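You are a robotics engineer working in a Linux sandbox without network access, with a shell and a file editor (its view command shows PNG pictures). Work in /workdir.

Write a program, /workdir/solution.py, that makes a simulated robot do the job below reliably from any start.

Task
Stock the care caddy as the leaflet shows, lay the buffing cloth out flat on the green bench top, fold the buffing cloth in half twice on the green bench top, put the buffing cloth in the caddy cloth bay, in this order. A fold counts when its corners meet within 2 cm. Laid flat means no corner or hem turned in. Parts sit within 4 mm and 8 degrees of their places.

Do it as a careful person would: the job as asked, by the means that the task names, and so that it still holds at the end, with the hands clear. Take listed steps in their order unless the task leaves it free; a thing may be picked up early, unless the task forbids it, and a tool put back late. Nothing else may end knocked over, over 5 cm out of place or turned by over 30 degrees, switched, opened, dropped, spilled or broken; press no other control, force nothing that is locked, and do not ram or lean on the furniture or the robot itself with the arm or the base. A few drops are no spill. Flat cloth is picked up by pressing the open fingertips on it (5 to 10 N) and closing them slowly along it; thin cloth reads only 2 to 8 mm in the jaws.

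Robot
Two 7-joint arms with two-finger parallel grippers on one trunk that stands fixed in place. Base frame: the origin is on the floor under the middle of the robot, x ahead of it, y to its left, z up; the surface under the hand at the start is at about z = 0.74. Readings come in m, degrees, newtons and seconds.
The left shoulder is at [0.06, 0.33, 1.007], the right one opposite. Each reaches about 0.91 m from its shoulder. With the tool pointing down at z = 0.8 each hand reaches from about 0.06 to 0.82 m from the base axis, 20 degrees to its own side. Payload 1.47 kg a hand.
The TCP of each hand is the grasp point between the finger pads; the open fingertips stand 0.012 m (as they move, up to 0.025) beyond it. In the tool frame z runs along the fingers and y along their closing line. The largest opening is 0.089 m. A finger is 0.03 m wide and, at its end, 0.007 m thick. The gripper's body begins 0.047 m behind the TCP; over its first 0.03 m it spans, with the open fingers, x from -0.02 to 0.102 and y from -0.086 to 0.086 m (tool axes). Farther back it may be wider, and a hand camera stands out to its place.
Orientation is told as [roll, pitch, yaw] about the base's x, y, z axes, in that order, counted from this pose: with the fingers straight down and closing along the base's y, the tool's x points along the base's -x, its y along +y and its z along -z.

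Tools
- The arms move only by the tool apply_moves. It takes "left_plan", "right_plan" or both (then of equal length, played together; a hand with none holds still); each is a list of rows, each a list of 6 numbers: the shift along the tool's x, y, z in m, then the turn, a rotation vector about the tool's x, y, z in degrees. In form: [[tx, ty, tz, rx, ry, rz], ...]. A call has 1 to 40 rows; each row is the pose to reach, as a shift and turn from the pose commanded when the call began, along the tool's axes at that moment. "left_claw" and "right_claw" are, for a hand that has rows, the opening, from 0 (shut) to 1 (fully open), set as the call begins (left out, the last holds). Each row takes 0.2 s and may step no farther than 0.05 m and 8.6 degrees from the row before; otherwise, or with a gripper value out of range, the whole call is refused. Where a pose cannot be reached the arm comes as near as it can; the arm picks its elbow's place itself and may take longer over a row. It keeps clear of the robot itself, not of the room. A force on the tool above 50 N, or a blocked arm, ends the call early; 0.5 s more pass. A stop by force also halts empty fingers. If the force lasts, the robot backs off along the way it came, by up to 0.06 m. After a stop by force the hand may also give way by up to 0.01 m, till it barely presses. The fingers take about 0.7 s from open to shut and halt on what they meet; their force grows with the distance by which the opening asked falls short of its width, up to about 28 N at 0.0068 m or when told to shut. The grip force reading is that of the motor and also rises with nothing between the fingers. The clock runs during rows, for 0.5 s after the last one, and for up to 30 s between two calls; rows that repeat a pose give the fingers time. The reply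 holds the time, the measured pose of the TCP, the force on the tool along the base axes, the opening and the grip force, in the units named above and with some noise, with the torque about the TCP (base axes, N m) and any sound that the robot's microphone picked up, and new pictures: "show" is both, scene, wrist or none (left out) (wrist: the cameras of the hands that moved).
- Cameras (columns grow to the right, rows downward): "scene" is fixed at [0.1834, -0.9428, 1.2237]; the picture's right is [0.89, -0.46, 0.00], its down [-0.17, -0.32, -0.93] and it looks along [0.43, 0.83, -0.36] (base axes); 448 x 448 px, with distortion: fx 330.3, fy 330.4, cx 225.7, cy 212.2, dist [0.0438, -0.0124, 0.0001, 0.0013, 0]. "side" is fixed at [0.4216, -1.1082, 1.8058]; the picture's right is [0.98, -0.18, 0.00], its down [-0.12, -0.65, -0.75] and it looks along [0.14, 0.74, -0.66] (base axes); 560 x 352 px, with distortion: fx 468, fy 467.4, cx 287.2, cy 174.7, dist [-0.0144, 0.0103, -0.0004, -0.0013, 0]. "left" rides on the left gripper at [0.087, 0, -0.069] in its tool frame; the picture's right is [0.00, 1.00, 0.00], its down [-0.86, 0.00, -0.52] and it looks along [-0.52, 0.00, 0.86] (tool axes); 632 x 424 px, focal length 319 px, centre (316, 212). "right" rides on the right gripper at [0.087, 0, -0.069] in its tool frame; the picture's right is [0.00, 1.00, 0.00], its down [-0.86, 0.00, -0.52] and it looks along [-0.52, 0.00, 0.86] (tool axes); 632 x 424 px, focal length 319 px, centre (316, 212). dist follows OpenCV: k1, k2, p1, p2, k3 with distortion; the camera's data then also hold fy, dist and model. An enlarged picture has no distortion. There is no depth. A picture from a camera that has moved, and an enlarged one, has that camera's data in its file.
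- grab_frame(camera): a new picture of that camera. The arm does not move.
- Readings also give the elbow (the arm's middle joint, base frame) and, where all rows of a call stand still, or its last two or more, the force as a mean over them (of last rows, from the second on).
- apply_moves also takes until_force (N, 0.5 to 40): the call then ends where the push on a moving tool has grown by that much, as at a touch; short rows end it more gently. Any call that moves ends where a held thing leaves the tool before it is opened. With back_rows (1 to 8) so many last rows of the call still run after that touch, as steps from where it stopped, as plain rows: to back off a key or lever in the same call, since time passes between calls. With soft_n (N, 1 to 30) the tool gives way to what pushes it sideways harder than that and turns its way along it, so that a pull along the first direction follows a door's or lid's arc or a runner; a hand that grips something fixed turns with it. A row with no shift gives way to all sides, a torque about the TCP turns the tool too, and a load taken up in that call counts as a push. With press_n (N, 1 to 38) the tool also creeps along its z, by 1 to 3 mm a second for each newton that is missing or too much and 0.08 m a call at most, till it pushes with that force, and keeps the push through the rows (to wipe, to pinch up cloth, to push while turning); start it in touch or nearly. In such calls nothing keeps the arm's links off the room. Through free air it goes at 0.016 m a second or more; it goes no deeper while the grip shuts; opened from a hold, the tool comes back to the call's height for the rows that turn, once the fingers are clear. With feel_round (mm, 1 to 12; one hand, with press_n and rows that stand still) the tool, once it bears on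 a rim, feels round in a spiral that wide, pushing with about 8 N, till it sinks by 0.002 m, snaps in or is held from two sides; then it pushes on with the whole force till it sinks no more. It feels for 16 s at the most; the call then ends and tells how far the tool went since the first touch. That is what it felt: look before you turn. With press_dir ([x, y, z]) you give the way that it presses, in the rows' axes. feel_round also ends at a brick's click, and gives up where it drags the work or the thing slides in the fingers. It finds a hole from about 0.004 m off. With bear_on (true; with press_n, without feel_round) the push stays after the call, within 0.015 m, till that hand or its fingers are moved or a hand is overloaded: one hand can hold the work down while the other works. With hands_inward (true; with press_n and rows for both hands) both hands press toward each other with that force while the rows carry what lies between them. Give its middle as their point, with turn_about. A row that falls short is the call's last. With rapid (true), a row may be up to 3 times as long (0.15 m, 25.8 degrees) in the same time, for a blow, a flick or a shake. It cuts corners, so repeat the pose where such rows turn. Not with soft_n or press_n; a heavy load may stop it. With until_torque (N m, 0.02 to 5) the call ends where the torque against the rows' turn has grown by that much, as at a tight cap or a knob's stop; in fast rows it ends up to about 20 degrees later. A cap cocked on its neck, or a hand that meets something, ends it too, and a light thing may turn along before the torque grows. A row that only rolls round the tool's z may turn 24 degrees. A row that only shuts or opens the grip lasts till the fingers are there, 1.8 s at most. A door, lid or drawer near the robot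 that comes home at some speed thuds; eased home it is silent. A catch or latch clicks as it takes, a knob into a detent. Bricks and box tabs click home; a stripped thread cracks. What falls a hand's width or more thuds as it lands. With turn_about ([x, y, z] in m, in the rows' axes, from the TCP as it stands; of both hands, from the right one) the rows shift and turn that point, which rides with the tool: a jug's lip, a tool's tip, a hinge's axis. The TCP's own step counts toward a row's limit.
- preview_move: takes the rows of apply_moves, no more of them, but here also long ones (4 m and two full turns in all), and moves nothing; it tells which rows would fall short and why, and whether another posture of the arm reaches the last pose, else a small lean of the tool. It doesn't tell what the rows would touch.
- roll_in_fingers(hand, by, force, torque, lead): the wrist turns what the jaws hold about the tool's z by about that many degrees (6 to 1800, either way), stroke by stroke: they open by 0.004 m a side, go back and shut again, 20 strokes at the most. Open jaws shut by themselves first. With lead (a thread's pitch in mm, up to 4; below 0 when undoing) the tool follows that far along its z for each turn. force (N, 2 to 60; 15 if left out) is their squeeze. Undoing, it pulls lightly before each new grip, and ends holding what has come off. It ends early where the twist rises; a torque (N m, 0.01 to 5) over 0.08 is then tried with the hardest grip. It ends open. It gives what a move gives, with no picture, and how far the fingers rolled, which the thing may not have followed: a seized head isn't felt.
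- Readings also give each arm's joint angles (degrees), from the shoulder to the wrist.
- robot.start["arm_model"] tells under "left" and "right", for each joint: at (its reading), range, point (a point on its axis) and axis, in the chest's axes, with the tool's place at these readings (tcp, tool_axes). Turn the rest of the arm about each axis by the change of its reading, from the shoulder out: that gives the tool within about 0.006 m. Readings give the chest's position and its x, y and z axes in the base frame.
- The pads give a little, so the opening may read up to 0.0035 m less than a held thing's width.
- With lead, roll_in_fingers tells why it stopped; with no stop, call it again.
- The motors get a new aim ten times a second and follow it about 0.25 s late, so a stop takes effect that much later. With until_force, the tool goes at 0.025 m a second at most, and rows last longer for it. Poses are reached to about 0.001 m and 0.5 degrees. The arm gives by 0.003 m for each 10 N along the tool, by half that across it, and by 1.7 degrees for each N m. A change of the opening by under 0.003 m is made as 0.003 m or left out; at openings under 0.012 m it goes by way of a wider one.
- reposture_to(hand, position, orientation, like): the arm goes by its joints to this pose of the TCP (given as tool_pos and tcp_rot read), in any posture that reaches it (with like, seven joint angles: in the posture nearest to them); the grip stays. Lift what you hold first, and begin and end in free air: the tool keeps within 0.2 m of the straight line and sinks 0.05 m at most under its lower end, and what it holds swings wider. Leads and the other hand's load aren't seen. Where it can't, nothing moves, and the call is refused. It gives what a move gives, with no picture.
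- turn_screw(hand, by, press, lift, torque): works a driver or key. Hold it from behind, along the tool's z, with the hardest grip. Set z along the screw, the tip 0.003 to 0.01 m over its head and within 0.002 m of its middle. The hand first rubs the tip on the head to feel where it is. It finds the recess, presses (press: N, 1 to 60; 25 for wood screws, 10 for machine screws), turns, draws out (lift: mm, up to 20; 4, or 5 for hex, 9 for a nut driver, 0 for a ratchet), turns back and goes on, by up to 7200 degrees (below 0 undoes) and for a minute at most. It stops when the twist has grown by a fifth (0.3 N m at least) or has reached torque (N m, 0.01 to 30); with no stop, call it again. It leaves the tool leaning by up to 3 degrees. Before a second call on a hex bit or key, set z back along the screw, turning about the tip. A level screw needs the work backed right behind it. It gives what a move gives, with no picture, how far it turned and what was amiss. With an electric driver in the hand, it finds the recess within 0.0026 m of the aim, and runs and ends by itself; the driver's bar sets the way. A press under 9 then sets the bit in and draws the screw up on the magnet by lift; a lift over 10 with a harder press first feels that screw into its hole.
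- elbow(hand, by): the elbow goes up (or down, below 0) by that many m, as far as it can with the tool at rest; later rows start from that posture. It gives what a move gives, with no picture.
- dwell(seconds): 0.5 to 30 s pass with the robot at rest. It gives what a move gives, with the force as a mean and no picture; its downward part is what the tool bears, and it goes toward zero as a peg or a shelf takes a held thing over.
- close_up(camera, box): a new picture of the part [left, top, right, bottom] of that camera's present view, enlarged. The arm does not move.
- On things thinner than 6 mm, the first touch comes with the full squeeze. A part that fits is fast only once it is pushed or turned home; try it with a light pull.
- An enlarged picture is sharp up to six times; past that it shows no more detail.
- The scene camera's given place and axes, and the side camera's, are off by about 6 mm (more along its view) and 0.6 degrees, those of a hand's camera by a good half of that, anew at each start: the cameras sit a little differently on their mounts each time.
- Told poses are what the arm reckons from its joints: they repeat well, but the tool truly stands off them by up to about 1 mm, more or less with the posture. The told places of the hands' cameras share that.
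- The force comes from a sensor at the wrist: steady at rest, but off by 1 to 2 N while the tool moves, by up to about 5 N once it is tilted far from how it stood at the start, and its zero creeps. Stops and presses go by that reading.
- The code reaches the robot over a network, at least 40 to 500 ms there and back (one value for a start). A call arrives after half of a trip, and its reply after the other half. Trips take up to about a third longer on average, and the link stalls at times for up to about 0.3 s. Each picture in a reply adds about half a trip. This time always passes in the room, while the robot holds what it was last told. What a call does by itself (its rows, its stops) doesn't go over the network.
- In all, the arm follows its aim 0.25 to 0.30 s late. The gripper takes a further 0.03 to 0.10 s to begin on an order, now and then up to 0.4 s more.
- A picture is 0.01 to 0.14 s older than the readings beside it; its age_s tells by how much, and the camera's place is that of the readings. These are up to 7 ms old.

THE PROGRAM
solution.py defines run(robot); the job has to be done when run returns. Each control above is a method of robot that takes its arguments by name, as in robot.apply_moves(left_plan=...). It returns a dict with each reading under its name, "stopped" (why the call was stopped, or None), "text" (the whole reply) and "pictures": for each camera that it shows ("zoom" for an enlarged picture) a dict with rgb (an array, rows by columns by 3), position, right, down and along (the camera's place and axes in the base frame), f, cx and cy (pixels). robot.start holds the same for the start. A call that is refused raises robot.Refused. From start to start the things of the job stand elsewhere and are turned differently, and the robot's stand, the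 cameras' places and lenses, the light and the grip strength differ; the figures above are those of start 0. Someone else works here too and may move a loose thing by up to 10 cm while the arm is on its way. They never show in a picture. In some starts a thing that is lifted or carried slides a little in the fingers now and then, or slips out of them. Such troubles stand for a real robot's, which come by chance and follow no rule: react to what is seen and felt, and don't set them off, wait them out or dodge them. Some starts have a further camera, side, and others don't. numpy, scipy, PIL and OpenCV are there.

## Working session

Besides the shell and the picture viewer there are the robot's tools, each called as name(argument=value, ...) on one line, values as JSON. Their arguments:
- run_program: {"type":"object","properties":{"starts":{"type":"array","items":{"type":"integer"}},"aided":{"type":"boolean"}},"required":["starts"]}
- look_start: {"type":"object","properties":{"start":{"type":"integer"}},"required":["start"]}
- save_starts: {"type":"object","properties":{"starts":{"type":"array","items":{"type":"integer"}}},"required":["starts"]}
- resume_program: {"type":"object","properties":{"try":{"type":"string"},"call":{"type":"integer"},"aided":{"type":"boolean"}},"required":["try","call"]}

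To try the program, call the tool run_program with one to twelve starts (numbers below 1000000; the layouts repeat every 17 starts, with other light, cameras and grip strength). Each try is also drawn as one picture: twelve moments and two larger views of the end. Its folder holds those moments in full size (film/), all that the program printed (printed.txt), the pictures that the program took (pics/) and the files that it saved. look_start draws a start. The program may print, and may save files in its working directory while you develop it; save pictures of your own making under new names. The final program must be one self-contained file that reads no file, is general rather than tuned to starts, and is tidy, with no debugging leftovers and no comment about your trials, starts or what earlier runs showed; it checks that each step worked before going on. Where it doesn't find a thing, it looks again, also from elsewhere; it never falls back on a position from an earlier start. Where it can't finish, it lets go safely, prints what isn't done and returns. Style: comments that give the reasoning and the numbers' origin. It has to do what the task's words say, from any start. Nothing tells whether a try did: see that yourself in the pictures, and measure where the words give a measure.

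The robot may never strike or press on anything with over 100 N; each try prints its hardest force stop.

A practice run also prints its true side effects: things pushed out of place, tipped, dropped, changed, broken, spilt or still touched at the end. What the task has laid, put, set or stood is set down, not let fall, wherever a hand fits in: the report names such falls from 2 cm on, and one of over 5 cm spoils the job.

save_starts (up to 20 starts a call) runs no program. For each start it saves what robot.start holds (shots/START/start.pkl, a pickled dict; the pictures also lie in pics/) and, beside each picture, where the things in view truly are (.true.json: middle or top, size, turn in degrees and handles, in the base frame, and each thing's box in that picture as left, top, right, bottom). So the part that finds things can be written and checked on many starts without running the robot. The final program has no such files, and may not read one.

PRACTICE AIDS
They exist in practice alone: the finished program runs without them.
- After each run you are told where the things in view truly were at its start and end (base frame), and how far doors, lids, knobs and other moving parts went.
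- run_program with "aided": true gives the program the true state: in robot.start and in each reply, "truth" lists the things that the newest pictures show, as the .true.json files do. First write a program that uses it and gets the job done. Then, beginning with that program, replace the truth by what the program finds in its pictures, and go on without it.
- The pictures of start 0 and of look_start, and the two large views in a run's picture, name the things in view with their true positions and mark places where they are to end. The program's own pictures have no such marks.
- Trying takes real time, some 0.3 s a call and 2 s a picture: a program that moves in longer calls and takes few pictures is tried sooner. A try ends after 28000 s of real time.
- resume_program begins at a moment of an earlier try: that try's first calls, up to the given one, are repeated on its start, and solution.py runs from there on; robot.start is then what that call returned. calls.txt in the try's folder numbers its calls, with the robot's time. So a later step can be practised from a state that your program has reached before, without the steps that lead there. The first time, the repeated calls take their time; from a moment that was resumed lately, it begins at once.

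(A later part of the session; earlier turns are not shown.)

```bash
cd /workdir; sed -n 1,90p dev/d_bench.py; sed -n '/def clearance/,$p' dev/d_bench.py; sed -n '/^def hand_view/,/^def /p' dev/b_view.py; sed -n '/^class View/,/^def /p' dev/b_view.py; sed -n '/^class Leaflet/,/^class /p' dev/c_find.py; cat dev/h_run.py
```

```text
# ---------------------------------------------------------------------------
# What is known of the room, and getting about in it
# ---------------------------------------------------------------------------
HOVER = 0.90        # TCP height at which the fingertips clear the tallest bottle by 0.02 m


class Bench:
    """Looks round, keeps track of the things, and takes the hands from place to place."""

    def __init__(self, robot):
        self.rig = Rig(robot)
        self.steps = leaflet_steps()
        self.parts = sum(self.steps, [])
        self.caddy = self.leaflet = self.front = self.heap = None
        self.views = [hand_view(self.rig, hand, robot.start) for hand in HANDS]
        self.map_room()

    # -- the room ---------------------------------------------------------------
    def map_room(self):
        """The bench's edges, the leaflet and the caddy, from the pictures so far."""
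        front, left = green_edges(self.views)
        self.front = self.front if front is None else front
        if left is not None:
            self.rig.wall_y = left - 0.012      # the edge is good to that much
        self.leaflet = Leaflet.find(self.views)
        self.rig.obstacles = [] if self.leaflet is None else Leaflet.blocks(self.leaflet)
        self.caddy = self.caddy or Caddy.find(self.views)

    def get_ready(self):
        """The hands start with joint 7 near its end, where the elbows would swing out. The left elbow has
        to pass the upright to get to its place; with the hand high and well out, that swings it least."""
        rig = self.rig
        rig.play({"left": [(at((0.48, rig.pose("left")[0][1]), 1.07), attitude(150))],
                  "right": [(rig.pose("right")[0], attitude(-120))]})
        for hand in HANDS:
            rig.swing_elbow(hand)

    def look_round(self):
        """Get the arms ready, find the caddy and measure the cameras' mounts on it."""
        rig = self.rig
        self.get_ready()
        if rig.wall_y is None:
            self.views.append(self.look_from("left", [(rig.pose("left")[0], attitude(90))]))
            self.map_room()
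        self.park("left")
        for spot in ((0.55, -0.15), (0.55, 0.1), (0.5, -0.4)):
            if self.caddy is None:
                self.views.append(self.overview("right", spot, 0.42))
                self.map_room()
        if self.caddy is None:
            raise Failed("the caddy is not to be seen")
        self.calibrate()
        self.views.append(self.overview("right", self.caddy.point((-0.10, 0.06), BENCH), 0.42))
        self.map_room()
        for part in self.parts:
            best = 0.0
            for view in self.views[::-1]:
                pose, value = part.find(view, self.mask(view, part), self.floor()) if best < 0.6 else (None, 0)
                if pose is not None and value > best:
                    part.pose, best = pose, value

    def calibrate(self):
        """Pockets leave 1 mm of play and the camera's place is told to 3.5 mm only.
        Seen from three sides, the caddy's edges give both its pose and that error."""
        centre = self.caddy.point((0, -0.08), HOVER + 0.01)
        azimuth = bearing(centre - self.rig.chain["right"].shoulder)
        views = [self.look_from("right", [self.leant("right", centre - back * heading(yaw), attitude(yaw))
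                                          for back in (0.0, 0.03, -0.03, 0.06)])
                 for yaw in azimuth + np.array([290, 180, 70])]
        self.caddy = Caddy.find(views, self.caddy.pose[:2])
        if self.caddy is None:
            raise Failed("the caddy is not to be seen")
        self.caddy.fit(views)
        self.rig.mount["right"] = self.caddy.fit(views, mount=np.zeros(6))
        self.views[HANDS.index("right")].seat(self.rig.mount["right"])
        self.views += views

    # -- getting about ----------------------------------------------------------
    def leant(self, hand, pos, rot):
        """The pose, with the fingers leant outward (or, close by, inward) as
        far as the arm's reach needs; or None."""
        outward = at(pos - self.rig.chain[hand].shoulder, 0)
        for lean in np.radians([0, 10, 20, 30]) * np.sign(np.linalg.norm(outward) - 0.45):
            pose = pos, turn(np.cross(unit(outward), UP), lean) @ rot
            if self.rig.fits(hand, [pose]):
                return pose
        return None

    def clearance(self, points, poses, but=None):
        """The least distance of these points, taken to each of the poses, from the
        other things. The caddy and the bench count 0.01 m more: nothing there tips over."""
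        points = np.vstack([pos + points @ rot.T for pos, rot in poses])
        blocks = self.rig.obstacles + [p.block() for p in self.parts if p is not but and p.pose is not None]
        firm = min(self.caddy.distance(points).min(), points[:, 2].min() - BENCH)
        return min([block.distance(points).min() for block in blocks] + [firm + 0.01 * (firm > 0.001)])

    def free_spots(self, part):
        """A few places on the green top, near the part, that are well clear of everything else."""
        points = level_grid((self.front + 0.05, self.caddy.pose[1] - 0.2),
                            (self.caddy.pose[0] + 0.05, self.caddy.pose[1] + 0.35), 0.02, BENCH).reshape(-1, 3)
        blocks = self.rig.obstacles + [p.block() for p in self.parts if p is not part and p.pose is not None]
        room = np.min([block.distance(points) for block in blocks + [self.caddy]], 0)
        merit = np.minimum(room, 0.07) - 0.1 * np.linalg.norm(points - part.pose[0], axis=1)
        spots = []
        for point in points[np.argsort(-merit)]:
            if len(spots) < 4 and all(np.linalg.norm(point - spot) > 0.05 for spot in spots):
                spots.append(point)
        return spots

    def recheck_caddy(self, view):
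        """Fit the caddy's pose afresh to a close picture. False, with the caddy
        found anew, if it is not where it was."""
        filled, mask = [p.key for p in self.parts if p.seated], self.mask(view)
        fresh = Caddy(self.caddy.pose)
        fresh.fit([view], [mask], filled)
        if fresh.misfit > 0.6:
            fresh = Caddy.find([view], self.caddy.pose[:2]) or fresh
            fresh.fit([view], [mask], filled)
        moved = np.linalg.norm((fresh.pose - self.caddy.pose) * (1, 1, 0.1))
        self.misfit = fresh.misfit
        if fresh.misfit < 0.6:
            self.caddy = fresh
            for part in self.parts:
                part.pose = part.seat(fresh) if part.seated else part.pose
        return moved < 0.004 or fresh.misfit > 0.6

    def check_caddy(self):
        """Look whether someone has moved the caddy; if so, look again where it is now."""
        self.park("left")
        for _ in range(3):
            if self.recheck_caddy(self.overview("right", self.caddy.point((0, 0), BENCH), 0.38)):
                return

    def shows_seated(self, view, part):
        """Whether the part's edges above the rim are where they are when it stands in its pocket."""
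        seat, mask = part.seat(self.caddy), self.mask(view, part)
        pose, agreed = part.refine(view, mask, seat, 0.004, part.depth + 0.001)
        likeness = part.shape.likeness(view, pose[0][None], pose[1], mask, part.depth + 0.001)[0]
        print('     seat',part.key,(pose[0]-seat[0])*1e3,round(agreed,2),round(likeness,2))
        return agreed > 0.4 and likeness > 0.2 and np.linalg.norm(pose[0] - seat[0]) < 0.0025
def hand_view(rig, hand, reply=None):
    """A new picture of that hand's camera (or the reply's), with the fingers blotted out."""
    reply = reply or rig.call("grab_frame", camera=hand)
    if "zoom" in reply["pictures"]:         # an enlarged picture is exposed on its own
        view = View(reply["pictures"]["zoom"], rig.mount[hand], spare_light=rig.light.get(hand))
    else:
        view = View(reply["pictures"][hand], rig.mount[hand], rig.light.get(hand))
        rig.light[hand] = view.light
    pos, rot = rig.pose(hand)
    fingers = [pos + box_points(box, 0.02) @ rot.T for box in hand_boxes(rig.opening(hand))[:10]]
    # Until the camera's mount is measured, the fingers may stand 12 px off.
    view.free = view.without(fingers, margin=4 if rig.mount[hand].any() else 14)
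    return view


def climb(score, start, steps, rounds=3):
class View:
    """A picture with its camera. `mount` is how the hand camera truly sits
    against its told place: a shift (m) and a turn (radians) in its own axes.
    `light` is the green top's colour in this camera, if already known."""

    def __init__(self, picture, mount=np.zeros(6), light=None, spare_light=None):
        self.rgb = np.ascontiguousarray(picture["rgb"])
        self.f, self.middle = picture["f"], np.array([picture["cx"], picture["cy"]])
        axes = np.column_stack([picture["right"], picture["down"], picture["along"]])
        self.told = np.array(picture["position"]), Rotation.from_matrix(axes).as_matrix()
        self.seat(mount)
        smooth = cv2.GaussianBlur(self.rgb.astype(np.float32), (0, 0), 0.8)    # against the grain
        if light is None:
            hue, saturation, value = cv2.split(cv2.cvtColor(smooth, cv2.COLOR_RGB2HSV))
            green = (hue > 115) & (hue < 180) & (saturation > 0.25) & (value > 40)
            light = np.median(smooth[green], 0) if green.mean() > 0.05 else spare_light
        self.light = light
        self.smooth = smooth / 115 if light is None else smooth / light * GREEN_TOP
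        self.hue, self.saturation, self.value = cv2.split(cv2.cvtColor(self.smooth, cv2.COLOR_RGB2HSV))
        self.hue[self.hue > 330] -= 360
        self.log = np.log(self.smooth + 0.2)               # in this, edges in shadow count as much
        self.free = np.ones(self.hue.shape, np.float32)    # 0 where the hand hides the room
        self.painted = {}

    def paint(self, name):
        """1 where the picture has that colour, else 0."""
        if name not in self.painted:
            mask = self.free > 0
            for channel, (low, high) in zip((self.hue, self.saturation, self.value), PAINTS[name]):
                mask &= (channel >= low) & (channel <= high)
            if name == "black":                # a glossy cap's top mirrors the lamp as grey
                mask &= (self.value < 0.75) | (self.saturation < 0.25)
            if name in ("black", "white"):     # as against the green top in shadow, or worn pale
                mask &= (self.hue < 128) | (self.hue > 172) | (self.saturation < 0.2) | (self.value < 0.2)
            self.painted[name] = mask.astype(np.float32)
        return self.painted[name]

    def edges(self):
        """How sharply the colour changes at each pixel; all strong edges count alike."""
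        slopes = np.dstack([cv2.Sobel(self.log, cv2.CV_32F, dx, 1 - dx, scale=0.125) for dx in (0, 1)])
        return np.minimum(np.linalg.norm(slopes, axis=2), 0.08)

    def without(self, bodies, margin=3, base=None):
        """A copy of `free` (or base) with these convex point sets blotted out."""
        mask = (self.free if base is None else base).copy()
        for points in bodies:
            points = points[(points - self.pos) @ self.axes[:, 2] > 0.005]
            if len(points) > 2:
                hull = cv2.convexHull(np.clip(self.project(points), -5000, 5000).round().astype(np.int32))
                cv2.fillConvexPoly(mask, hull, 0)
                if margin:
                    cv2.polylines(mask, [hull], True, 0, 2 * margin)
        return mask

    def seat(self, mount):
        pos, axes = self.told
        self.pos = pos + axes @ mount[:3]
        self.axes = axes @ Rotation.from_rotvec(mount[3:]).as_matrix()

    def project(self, points):
        local = (np.asarray(points) - self.pos) @ self.axes
        return self.f * local[..., :2] / np.maximum(local[..., 2:], 1e-3) + self.middle - 0.5

    def onto(self, pixels, z):
        """Where the rays through these pixels meet the level z."""
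        flat = (np.asarray(pixels, float) + 0.5 - self.middle) / self.f
        rays = np.concatenate([flat, np.ones(flat.shape[:-1] + (1,))], -1) @ self.axes.T
        return self.pos + rays * (z - self.pos[2]) / rays[..., 2:]

    def inside(self, pixels, border=0):
        height, width = self.rgb.shape[:2]
        return ((pixels[..., 0] >= border) & (pixels[..., 0] <= width - 1 - border)
                & (pixels[..., 1] >= border) & (pixels[..., 1] <= height - 1 - border))

    @staticmethod
    def sample(image, pixels):
        """The image's values at these pixels (any shape), 0 outside."""
        flat = np.asarray(pixels, np.float32).reshape(-1, 2)
        padded = np.vstack([flat, np.zeros((1000 - len(flat) % 1000, 2), np.float32)]).reshape(-1, 1000, 2)
        values = cv2.remap(image, np.clip(padded, -9, 9000), None, cv2.INTER_LINEAR)
        return values.reshape((-1,) + image.shape[2:])[:len(flat)].reshape(
            pixels.shape[:-1] + image.shape[2:])


def hand_view(rig, hand, reply=None):
class Leaflet:
    """The leaflet, an A3 board that leans back. It is only an obstacle here;
    its pose is that of the middle of its foot, x pointing behind it."""

    WIDTH, LENGTH, LEAN = 0.42, 0.297, np.radians(27.0)
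    SLOPE = np.array([np.sin(LEAN), 0.0, np.cos(LEAN)])

    @classmethod
    def spots(cls, across, up):
        return np.array([at((0, a), BENCH) + u * cls.SLOPE for a in across for u in up])

    @classmethod
    def find(cls, views):
        """Its blank margins are white, and what shows round its foot is not."""
        edge, along = cls.WIDTH / 2, np.linspace(-0.2, 0.2, 17)
        white = [cls.spots(along, [0.008]), cls.spots(along[::2], [0.05, 0.1]),
                 cls.spots([edge - 0.006, 0.006 - edge], np.linspace(0.01, 0.15, 6))]
        around = [cls.spots(along, [0.0]) - (0.008, 0, 0),
                  np.array([(x, s * (edge + 0.014), BENCH) for x in (0.0, 0.01, 0.02) for s in (1, -1)])]

        def score(poses):
            total = 0
            for view in views:
                paper = view.paint("paper")
                inside = [share(view, paper, placed(poses, p), 0.5) for p in white]
                outside = [share(view, view.free - paper, placed(poses, p), 0.5) for p in around]
                total += inside[0] * outside[0] * (1 + inside[1] + inside[2] + outside[1]) / 4
            return total

        grid = level_grid((0.4, -0.5), (1.0, 0.7), 0.008, BENCH)[:, ::3].reshape(-1, 3)
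        near = np.zeros(len(grid), bool)
        for view in views:
            rim = cv2.morphologyEx(view.paint("paper"), cv2.MORPH_GRADIENT, np.ones((5, 5)))
            near |= view.sample(rim, view.project(grid)) > 0
        pose, value = best_pose(score, level_poses(grid[near], range(-45, 46, 3)), (0.004, 0.016, 0.03))
        return pose if value > 0.5 else None

    @classmethod
    def blocks(cls, pose):
        """The board and the prop behind it, which stands 0.193 m deep."""
        axes, foot = turn(UP, pose[2]), at(pose, BENCH)
        board = Block(foot + axes @ cls.SLOPE * cls.LENGTH / 2, axes @ turn((0, 1, 0), cls.LEAN),
                      (0.003, cls.WIDTH / 2 + 0.005, cls.LENGTH / 2))
        prop = Block(foot + axes @ (0.145, 0, 0.09), axes, (0.05, cls.WIDTH / 2, 0.09))
        return [board, prop]


class Caddy:


# ---------------------------------------------------------------------------
# The job
# ---------------------------------------------------------------------------
def run(robot):
    bench = Bench(robot)
    try:
        bench.look_round()
        Stocker(bench).stock()
        Cloth(bench).stow()
    except (Failed, robot.Refused) as trouble:
        print(f"Not done: {trouble}.")
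    for hand in HANDS:
        bench.park(hand)
```

```bash
cd /workdir; cp -r dev dev_bak13; wc -l dev/*.py | tail -60; cat mk.sh; sed -n 1,330p dev/g_cloth.py
```

```text
    19 dev/t_heap.py
     7 dev/t_ih.py
    19 dev/t_item.py
    16 dev/t_item2.py
    10 dev/t_kin.py
    13 dev/t_l.py
     5 dev/t_l2.py
    18 dev/t_l3.py
    15 dev/t_lay.py
    18 dev/t_m.py
     9 dev/t_near.py
     8 dev/t_o.py
    55 dev/t_plan.py
    11 dev/t_prof.py
    12 dev/t_prof2.py
    14 dev/t_reach.py
    11 dev/t_rect.py
     6 dev/t_s.py
    21 dev/t_tab.py
    21 dev/t_v.py
    13 dev/t_w23.py
     4 dev/t_who.py
    31 dev/t_why.py
    19 dev/t_why2.py
    12 dev/t_wood.py
     6 dev/t_ws.py
     1 dev/v.py
    25 dev/wp.py
    21 dev/wr.py
    25 dev/x0.py
    14 dev/x1.py
    10 dev/x10.py
    32 dev/x11.py
    14 dev/x12.py
    11 dev/x13.py
    14 dev/x14.py
    14 dev/x15.py
    10 dev/x16.py
    18 dev/x17.py
    22 dev/x18.py
    32 dev/x19.py
    21 dev/x2.py
    22 dev/x20.py
    25 dev/x21.py
    10 dev/x22.py
    55 dev/x23.py
    36 dev/x24.py
    68 dev/x25.py
    16 dev/x26.py
    37 dev/x27.py
    95 dev/x28.py
    28 dev/x3.py
    27 dev/x4.py
    36 dev/x5.py
    32 dev/x6.py
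     9 dev/x7.py
    23 dev/x8.py
    18 dev/x9.py
    10 dev/xs.py
  4768 total
#!/bin/sh
cd /workdir/dev && cat [a-h]_*.py dbg.py "$@" > ../solution.py && python3 -m py_compile ../solution.py && wc -l ../solution.py


# ---------------------------------------------------------------------------
# Handling the cloth
# ---------------------------------------------------------------------------
def fingertips(point, rot):
    """The hand's pose with its nearly shut fingertips at that point. When it leans,
    the tips (0.03 by 0.024 m) come lowest with one corner, so that goes there."""
    low = -np.sign(rot[2, 0]) * rot[:, 0]
    corner = at(min(0.011, 0.065 * abs(low[2])) * low, 0.014 * low[2] - 0.012 * abs(rot[2, 1]))
    return point - tip_length(0.01) * rot[:, 2] - corner, rot


def part_of(paths, first, last):
    return {hand: path[first:last] for hand, path in paths.items()}


class Fingers:
    """Plans and makes the hands' moves with the cloth. A path is a list of poses: above the
    place where the fingers take hold, on that place, and then on to where they let go."""

    BITE = 0.045        # the fingers are set down this far apart: a much shorter span will not buckle
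    PRESS = 7.0         # N, of the 5 to 10 that the task gives
    LIGHT = 2.5         # N: too little to drag the lower of two layers along
    BESIDE = 0.008      # a finger that is to miss the cloth is set down this far from its edge
    PLEAT = 0.0018      # the jaws read more than this on a pleat,
    SINGLE = 0.0037     # and no more than this on a pleat of one layer
    LAYER = 0.0014      # the height of a layer under a fingertip
    # For a scoop of so many layers: the push (N), the most that the hand is tipped (radians), and the range of
    # the jaws' reading. The edge comes up as a pleat or, half as thick, upright; crumpled, it is twice as thick.
    SCOOPS = {1: (5, 0.03, PLEAT, 0.008), 2: (7, 0.12, 0.0026, 0.0125), 4: (6, 0.035, 0.005, 0.02)}
    BENT = np.radians(36)       # an elbow that is bent less leaves the arm no reach in reserve

    def __init__(self, bench):
        self.bench, self.rig = bench, bench.rig
        self.front = bench.caddy.pose[0] - 0.25 if bench.front is None else bench.front
        self.holding = []       # the hands that have the cloth

    def fingertip(self, hand):
        pos, rot = self.rig.pose(hand)
        return pos + tip_length(0.01) * rot[:, 2]

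    def held(self, hands=None):
        return all(self.rig.opening(hand) > self.PLEAT for hand in hands or self.holding)

    # -- planning -----------------------------------------------------------------------
    def clear(self, pose, opening):
        hand, (pos, rot) = hand_points(opening, 0.02), pose
        # `fingertips` has reckoned with the length of the shut fingers.
        pos = pos + (tip_length(0.01) - tip_length(opening)) * rot[:, 2]
        return (self.bench.clearance(hand, [(pos + 0.004 * UP, rot)]) > 0.002
                and all(block.distance(pos + hand @ rot.T).min() > 0.012 for block in self.rig.obstacles))

    def reach(self, hand, point, yaw, opening, partner, least):
        """The pose with the fingertips at the point, leant as little as its reach and the room allow; or None. To press
        on the cloth both fingertips have to be level, so there it leans only about the closing line. With the
        other hand close by at the heading `partner`, the wrist leans away from it, by `least` degrees at least."""
        rig, outward = self.rig, at(point - self.rig.chain[hand].shoulder, 0)
        toward = bearing(outward) + 180 * (np.linalg.norm(outward) < 0.45) if partner is None else partner
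        if point[2] < self.bench.caddy.height(point) + 0.003:
            toward = yaw + 180 * (abs(wrap(toward - yaw)) > 90)
        for lean in range(least, 41, 10):
            pose = fingertips(point, attitude(yaw, lean, toward))
            q = rig.chain[hand].posture(*pose, rig.SWIVELS[hand][0])
            if q is not None and rig.slack({hand: q}, [hand]) > 0.04 and q[3] > self.BENT and self.clear(pose, opening):
                return pose
        return None

    def route(self, hand, points, yaw, turned=0.0, openings=(BITE, 0.02), partner=None, least=0, turning=(1, 3)):
        """The path on which a hand comes down on the first point and goes through the others, turning by so many degrees
        between the two poses that `turning` numbers; or None. The openings are those at the first point and at the last."""
        poses = []
        aside = (0, -0.07 * (hand == "right" and "left" in self.holding), 0)     # from under the left forearm
        for i, point in enumerate([at(points[0], HOVER - 0.04) + aside] + points):
            by = np.interp(i, turning, (0, turned))
            opening = openings[0] if i < 2 else openings[1] if i == len(points) else 0.01
            poses.append(self.reach(hand, point, yaw + by, opening, None if partner is None else partner + by, least))
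            if poses[-1] is None or points[0][0] < self.front + 0.005:
                return None
        return poses

    def routes(self, hand, points, closing, *args, **options):
        """The paths for fingers that close along that heading, with the camera on either side; the more upright first."""
        yaws = sorted((closing + 90, closing - 90), key=lambda yaw: abs(wrap(yaw - 205)))
        routes = filter(None, (self.route(hand, points, yaw, *args, **options) for yaw in yaws))
        return sorted(routes, key=lambda poses: round(poses[1][1][2, 2], 1))

    def plan(self, routes):
        """Of each hand's routes, the first that go together, and the joint angles to begin them with."""
        for order in sorted(itertools.product(*(range(len(r)) for r in routes.values())), key=sum):
            paths = {hand: routes[hand][i] for hand, i in zip(routes, order)}
            joints = self.rig.rehearse(paths)
            if joints is not None:
                return paths, joints
        return None

    def plan_for_one(self, points, *args, **options):
        """A plan for the hand that stays more upright on its way through the points; or None."""
        options = [(round(path[1][1][2, 2] + path[-1][1][2, 2], 2), hand, path) for hand in HANDS[::-1]
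                   for path in self.routes(hand, points, *args, **options)]
        for _, hand, path in sorted(options, key=lambda o: o[0]):
            self.bench.park(OTHER[hand])
            plan = self.plan({hand: [path]})
            if plan is not None:
                return plan
        return None

    # -- taking hold ----------------------------------------------------------------------
    def press_on(self, paths, joints, bite=BITE, press=PRESS):
        """Set the open fingertips on the cloth, at the paths' second poses."""
        bench, rig = self.bench, self.rig
        hands = [hand for hand in HANDS[::-1] if hand in paths]

        def bring(order):
            for hand in order:
                for raised in (0, 0.15, 0):
                    bench.travel(hand, (paths[hand][0][0] + raised * UP, paths[hand][0][1]), grip=bite)
                    if rig.swing_elbow(hand, joints[hand]) and not raised:
                        break

        try:
            bring(hands)
        except Failed:      # the hand that came first is in the other's way
            bench.park("right")
            bring(hands[::-1])
        short = tip_length(0.01) - tip_length(bite)
        for height, options in ((0.02, {"step": 0.03}), (0.003, {"step": 0.005, "until_force": 4})):
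            rig.play({hand: [(paths[hand][1][0] + (height - short) * UP, paths[hand][1][1])] for hand in hands}, **options)
        self.holding = self.holding + hands
        rig.grip(hands, bite, rows=4, press_n=press)

    def pinch(self, paths, joints, press, thickest=1.0):
        """Pinch up the cloth from above. False, with the cloth smoothed down again and the hands
        clear, if a hand has nothing, or only the bare hem, which would slip out; or too much."""
        rig, hands = self.rig, list(paths)
        self.press_on(paths, joints, press=press)
        rig.grip(hands, 0.0, rows=5, press_n=press)
        self.debug("shut", hands)
        empty = [hand for hand in hands if not self.held([hand])]
        if empty and press == self.LIGHT:
            for opening in (self.BITE, 0.0):
                rig.grip(empty, opening, rows=5, press_n=self.PRESS)
            self.debug("shut", hands)
        if self.held(hands) and max(map(rig.opening, hands)) <= thickest:
            return True
        rig.grip(hands, self.BITE, rows=4, press_n=3)
        self.lift_off(hands)
        return False

    def slide(self, stays, openings, press, rotation=None):
        """Go from the first of these openings through the others, pressing on the cloth. Of each hand, the
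        finger on the side `stays` remains where it is. `rotation` gives the hand's axes at each opening."""
        rig = self.rig
        for before, opening in zip(openings, openings[1:]):
            paths = {}
            for hand, stay in stays.items():
                pos, rot = rig.pose(hand)
                side, after = np.sign(rot[:, 1] @ stay) / 2, rot if rotation is None else rotation(hand, opening)
                finger = pos + rot @ (0, side * before, tip_length(before))
                paths[hand] = [(finger - after @ (0, side * opening, tip_length(opening)), after)]
            rig.play(paths, step=0.011, grip=opening, hold=1, anyway=True, press_n=press)

    def scoop_point(self, edge, inward, taken):
        return at(edge + (taken - self.BESIDE) / 2 * inward, BENCH)

    def scoop(self, plan, inwards, taken, layers):
        """Pinch up all the layers at an edge; from above, a pinch gets the top one alone. One finger holds them down, and
        the other, set on the bench beside the edge, pushes them up into a pleat. False, with the hands clear, if that fails."""
        rig, bite, (paths, joints), hands = self.rig, taken + self.BESIDE, plan, list(inwards)
        press, steepest, thinnest, thickest = self.SCOOPS[layers]

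        def tipped(hand, opening):
            """So that the outer finger stays on the bench, lower than the inner one by the layers' height."""
            angle = min(layers * self.LAYER / (opening + 0.007), steepest)
            return turn(np.cross(inwards[hand], UP), angle) @ paths[hand][1][1]

        down = {hand: [path[0], (path[1][0] + tip_length(bite) * (path[1][1] - tipped(hand, bite))[:, 2], tipped(hand, bite))]
                for hand, path in paths.items()}
        self.press_on(down, joints, bite, press)
        self.slide(inwards, np.linspace(bite, 0, int(bite / 0.01) + 2), press, tipped)
        rig.grip(hands, 0, rows=4, press_n=press)
        self.debug("scoop", hands)
        # The hem may butt on the outer finger and prop the jaws open. Met aslant, it folds.
        for hand, twist in itertools.product(hands, (20, -20)):
            if rig.opening(hand) > thickest:
                rig.grip(hand, 0.02, rows=3, press_n=2)
                rot = turn(UP, np.radians(twist)) @ tipped(hand, 0.02)
                rig.go(hand, self.fingertip(hand) - tip_length(0.01) * rot[:, 2], rot, anyway=True)
                rig.grip(hand, 0, rows=5, press_n=press)
                self.debug("scoop", [hand])
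        if all(thinnest < rig.opening(hand) <= thickest for hand in hands):
            return True
        # The bite is undone as it was made, which spreads the pleat out again.
        self.slide(inwards, np.linspace(0.012, bite + 0.01, 4), 3, tipped)
        self.lift_off()
        return False

    def feel(self, plan):
        """The heights of the shut fingertips pressed on each place of the path. Each layer under them adds to it."""
        rig, ((hand, path),), heights = self.rig, plan[0].items(), []
        self.press_on(*plan, bite=0.0, press=5)
        for pos, rot in path[1:]:
            if heights:
                rig.insist({hand: [(rig.pose(hand)[0] + 0.03 * UP, rot), (pos + 0.03 * UP, rot), (pos + 0.012 * UP, rot)]}, step=0.03)
                rig.go(hand, pos, rot, step=0.005, until_force=4, anyway=True)
            rig.grip(hand, 0.0, rows=5, press_n=5)
            heights.append(rig.pose(hand)[0][2] - pos[2])
        self.lift_off()
        return heights

    # -- carrying and letting go ----------------------------------------------------------
    def carry(self, paths, step=0.02):
        """Move the hands that hold the cloth. Where it slips from one, they go on all the same:
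        every path ends with the cloth on the bench, well back from the edge."""
        for _ in range(3):
            if not self.rig.prepare(paths):
                raise Failed("the arms have no clear way with the cloth")
            stopped = self.rig.play(paths, step=step)["stopped"]
            self.debug("carried", list(paths))
            if not stopped:
                return
            if self.held():
                break
            paths = part_of(paths, -2, None)
        raise Failed("an arm was stopped with the cloth")

    def unroll(self, paths, pat=False):
        """Open a little, and go on to the paths' last poses: the finger that trails pushes the pleat over."""
        self.debug("laid", self.holding)
        self.rig.grip(self.holding, 0.02, rows=2)
        self.rig.insist(part_of(paths, -1, None), step=0.01)
        if pat:
            self.rig.grip(self.holding, 0.02, rows=6, press_n=self.PRESS)
        self.lift_off()

    def lift_off(self, hands=None):
        rig, hands = self.rig, hands or self.holding
        self.holding = [hand for hand in self.holding if hand not in hands]
        paths = {}
        for hand in hands:
            # A wrist at full stretch cannot rise; leaning the fingers outward brings it nearer.
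            pos, rot = rig.pose(hand)
            lean = np.clip(np.radians(55) - rig.joints()[hand][3], 0, 0.2)
            paths[hand] = [(pos + 0.05 * UP, turn(unit(np.cross(pos - rig.chain[hand].shoulder, UP)), lean) @ rot)]
        rig.insist(paths, step=0.02)

    def set_down(self):
        """Lower what the hands still hold onto the bench, and let it go."""
        rig = self.rig
        for hand in self.holding:
            pos, rot = rig.pose(hand)
            path = {hand: [fingertips(at((max(pos[0], self.front + 0.1), pos[1]), self.bench.caddy.height(pos) + 0.02), rot)]}
            if path[hand][0][0][2] < pos[2] and rig.prepare(path):
                rig.play(path, step=0.02, until_force=8)
        if self.holding:
            rig.grip(self.holding, self.BITE, rows=2)
            self.lift_off()


class Cloth(Fingers):
    """Lays the cloth flat, folds it and puts it away, with a look at it between any two moves.

    A pinch leaves a pleat in the jaws. So a hem is always carried over the rest of the cloth, which then trails
    behind the hands, and they go on when they have opened: the pleat unrolls forward, and no hem stays turned in."""

    HANGING = SIDE - Fingers.BITE               # from a pinch at a hem, so much hangs; the rest is in the jaws
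    DRAWN = SIDE * np.sqrt(2) - Fingers.BITE    # and so much from a pinch at a corner

    def __init__(self, bench):
        super().__init__(bench)
        # The cloth's place is on the green top between the caddy and the wall, with room for a finger
        # all round. `near` is the x of its near hem, where the elbows still bend well, and `right` the y of its right one.
        self.near = max(self.front + 0.04, 0.29)
        self.right = 0.05 + max(bench.caddy.point((s * Caddy.HALF[0], Caddy.HALF[1]), 0)[1] for s in (1, -1))
        self.middle = np.array([self.near + SIDE / 2, self.right + SIDE / 2, BENCH])
        self.spot = self.middle + (0.06, 0.03, 0)      # where to look for it first
        self.spent = []         # since it was last moved: points by which it could not be taken,
        self.wiped = []         # and where it was wiped, with its area before that
        self.misses = 0         # how often a scoop has been tried at it
        self.known = []         # where its own corners are known to lie
        self.cornered = False   # whether the left hand holds it by what looked like a corner
        self.trails = 0         # how often the left hand has trailed it without letting go
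        self.lays = []          # the ways along which it has been laid since it was last in a heap
        self.folds = None       # how often it has been folded since it lay flat; None if it is in disorder
        self.spines = []        # the ways that its folds face

    def moved(self, spot):
        self.spot, self.spent, self.wiped, self.known, self.misses = spot, [], [], [], 0

    # -- seeing -------------------------------------------------------------------
    def viewpoint(self, spot):
        """A pose of the right hand whose camera has the spot half a metre below it and
        4 degrees above its axis, which is the middle of what the fingers leave free."""
        options = itertools.product((0, 0.08, 0.16, 0.24), (20, 30, 40, 10), (0.52, 0.45), (180, 205))
        for aside, lean, height, yaw in sorted(options, key=lambda o: np.hypot(o[0], 0.008 * (o[1] - 24)) - o[2]):
            rot = attitude(yaw, lean, yaw + 180)
            eye = at(spot, BENCH + height) + height * np.tan(np.radians(lean - 27)) * heading(yaw) - (0, aside, 0)
            pose = eye - rot @ CAMERA_AT, rot
            joints = next(self.rig.postures({"right": pose}, choices=1, room=0.06), None)
            if joints is not None and joints["right"][3] > self.BENT:
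                return pose
        raise Failed("the right hand cannot get its camera over the cloth")

    def outline(self, view, z):
        rig, (pos, rot) = self.rig, self.rig.pose("left")
        arm = [pos + box_points(box, 0.05) @ rot.T for box in hand_boxes(rig.opening("left"))]
        arm += [centre + radius * np.vstack([np.eye(3), -np.eye(3)]) * 1.3
                for centre, radius in zip(*rig.chain["left"].spheres(rig.joints()["left"])) if radius]
        mask = view.without(arm, base=self.bench.mask(view))
        pixels = Outline.paint(view, mask, view.without([self.bench.caddy.corners()], base=np.ones_like(mask)) == 0)
        return None if pixels is None else Outline(view, pixels, mask, z)

    def look(self):
        """The cloth's outline, from above and enlarged."""
        bench, rig = self.bench, self.rig
        if not self.holding:
            bench.park("left")
        for spot in (self.spot, self.middle, self.middle + (0.1, 0.15, 0), self.middle + (0, -0.25, 0)):
            for last in (False, False, True):
                z = bench.caddy.height(spot) + (0.002, 0.004, 0.008)[self.folds or 0]      # the height of its edges
                bench.travel("right", self.viewpoint(spot), grip=FULL_OPENING, hold=1)
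                view = hand_view(rig, "right")
                outline = self.outline(view, z)
                if outline is None:
                    break
                if outline.whole or last or self.holding or np.linalg.norm((outline.middle - spot)[:2]) < 0.02:
                    self.spot = outline.middle
                    rows, columns = np.nonzero(outline.pixels)
                    box = np.clip([columns.min() - 14, rows.min() - 14, columns.max() + 14, rows.max() + 14],
                                  0, view.rgb.shape[1::-1] * 2)
```

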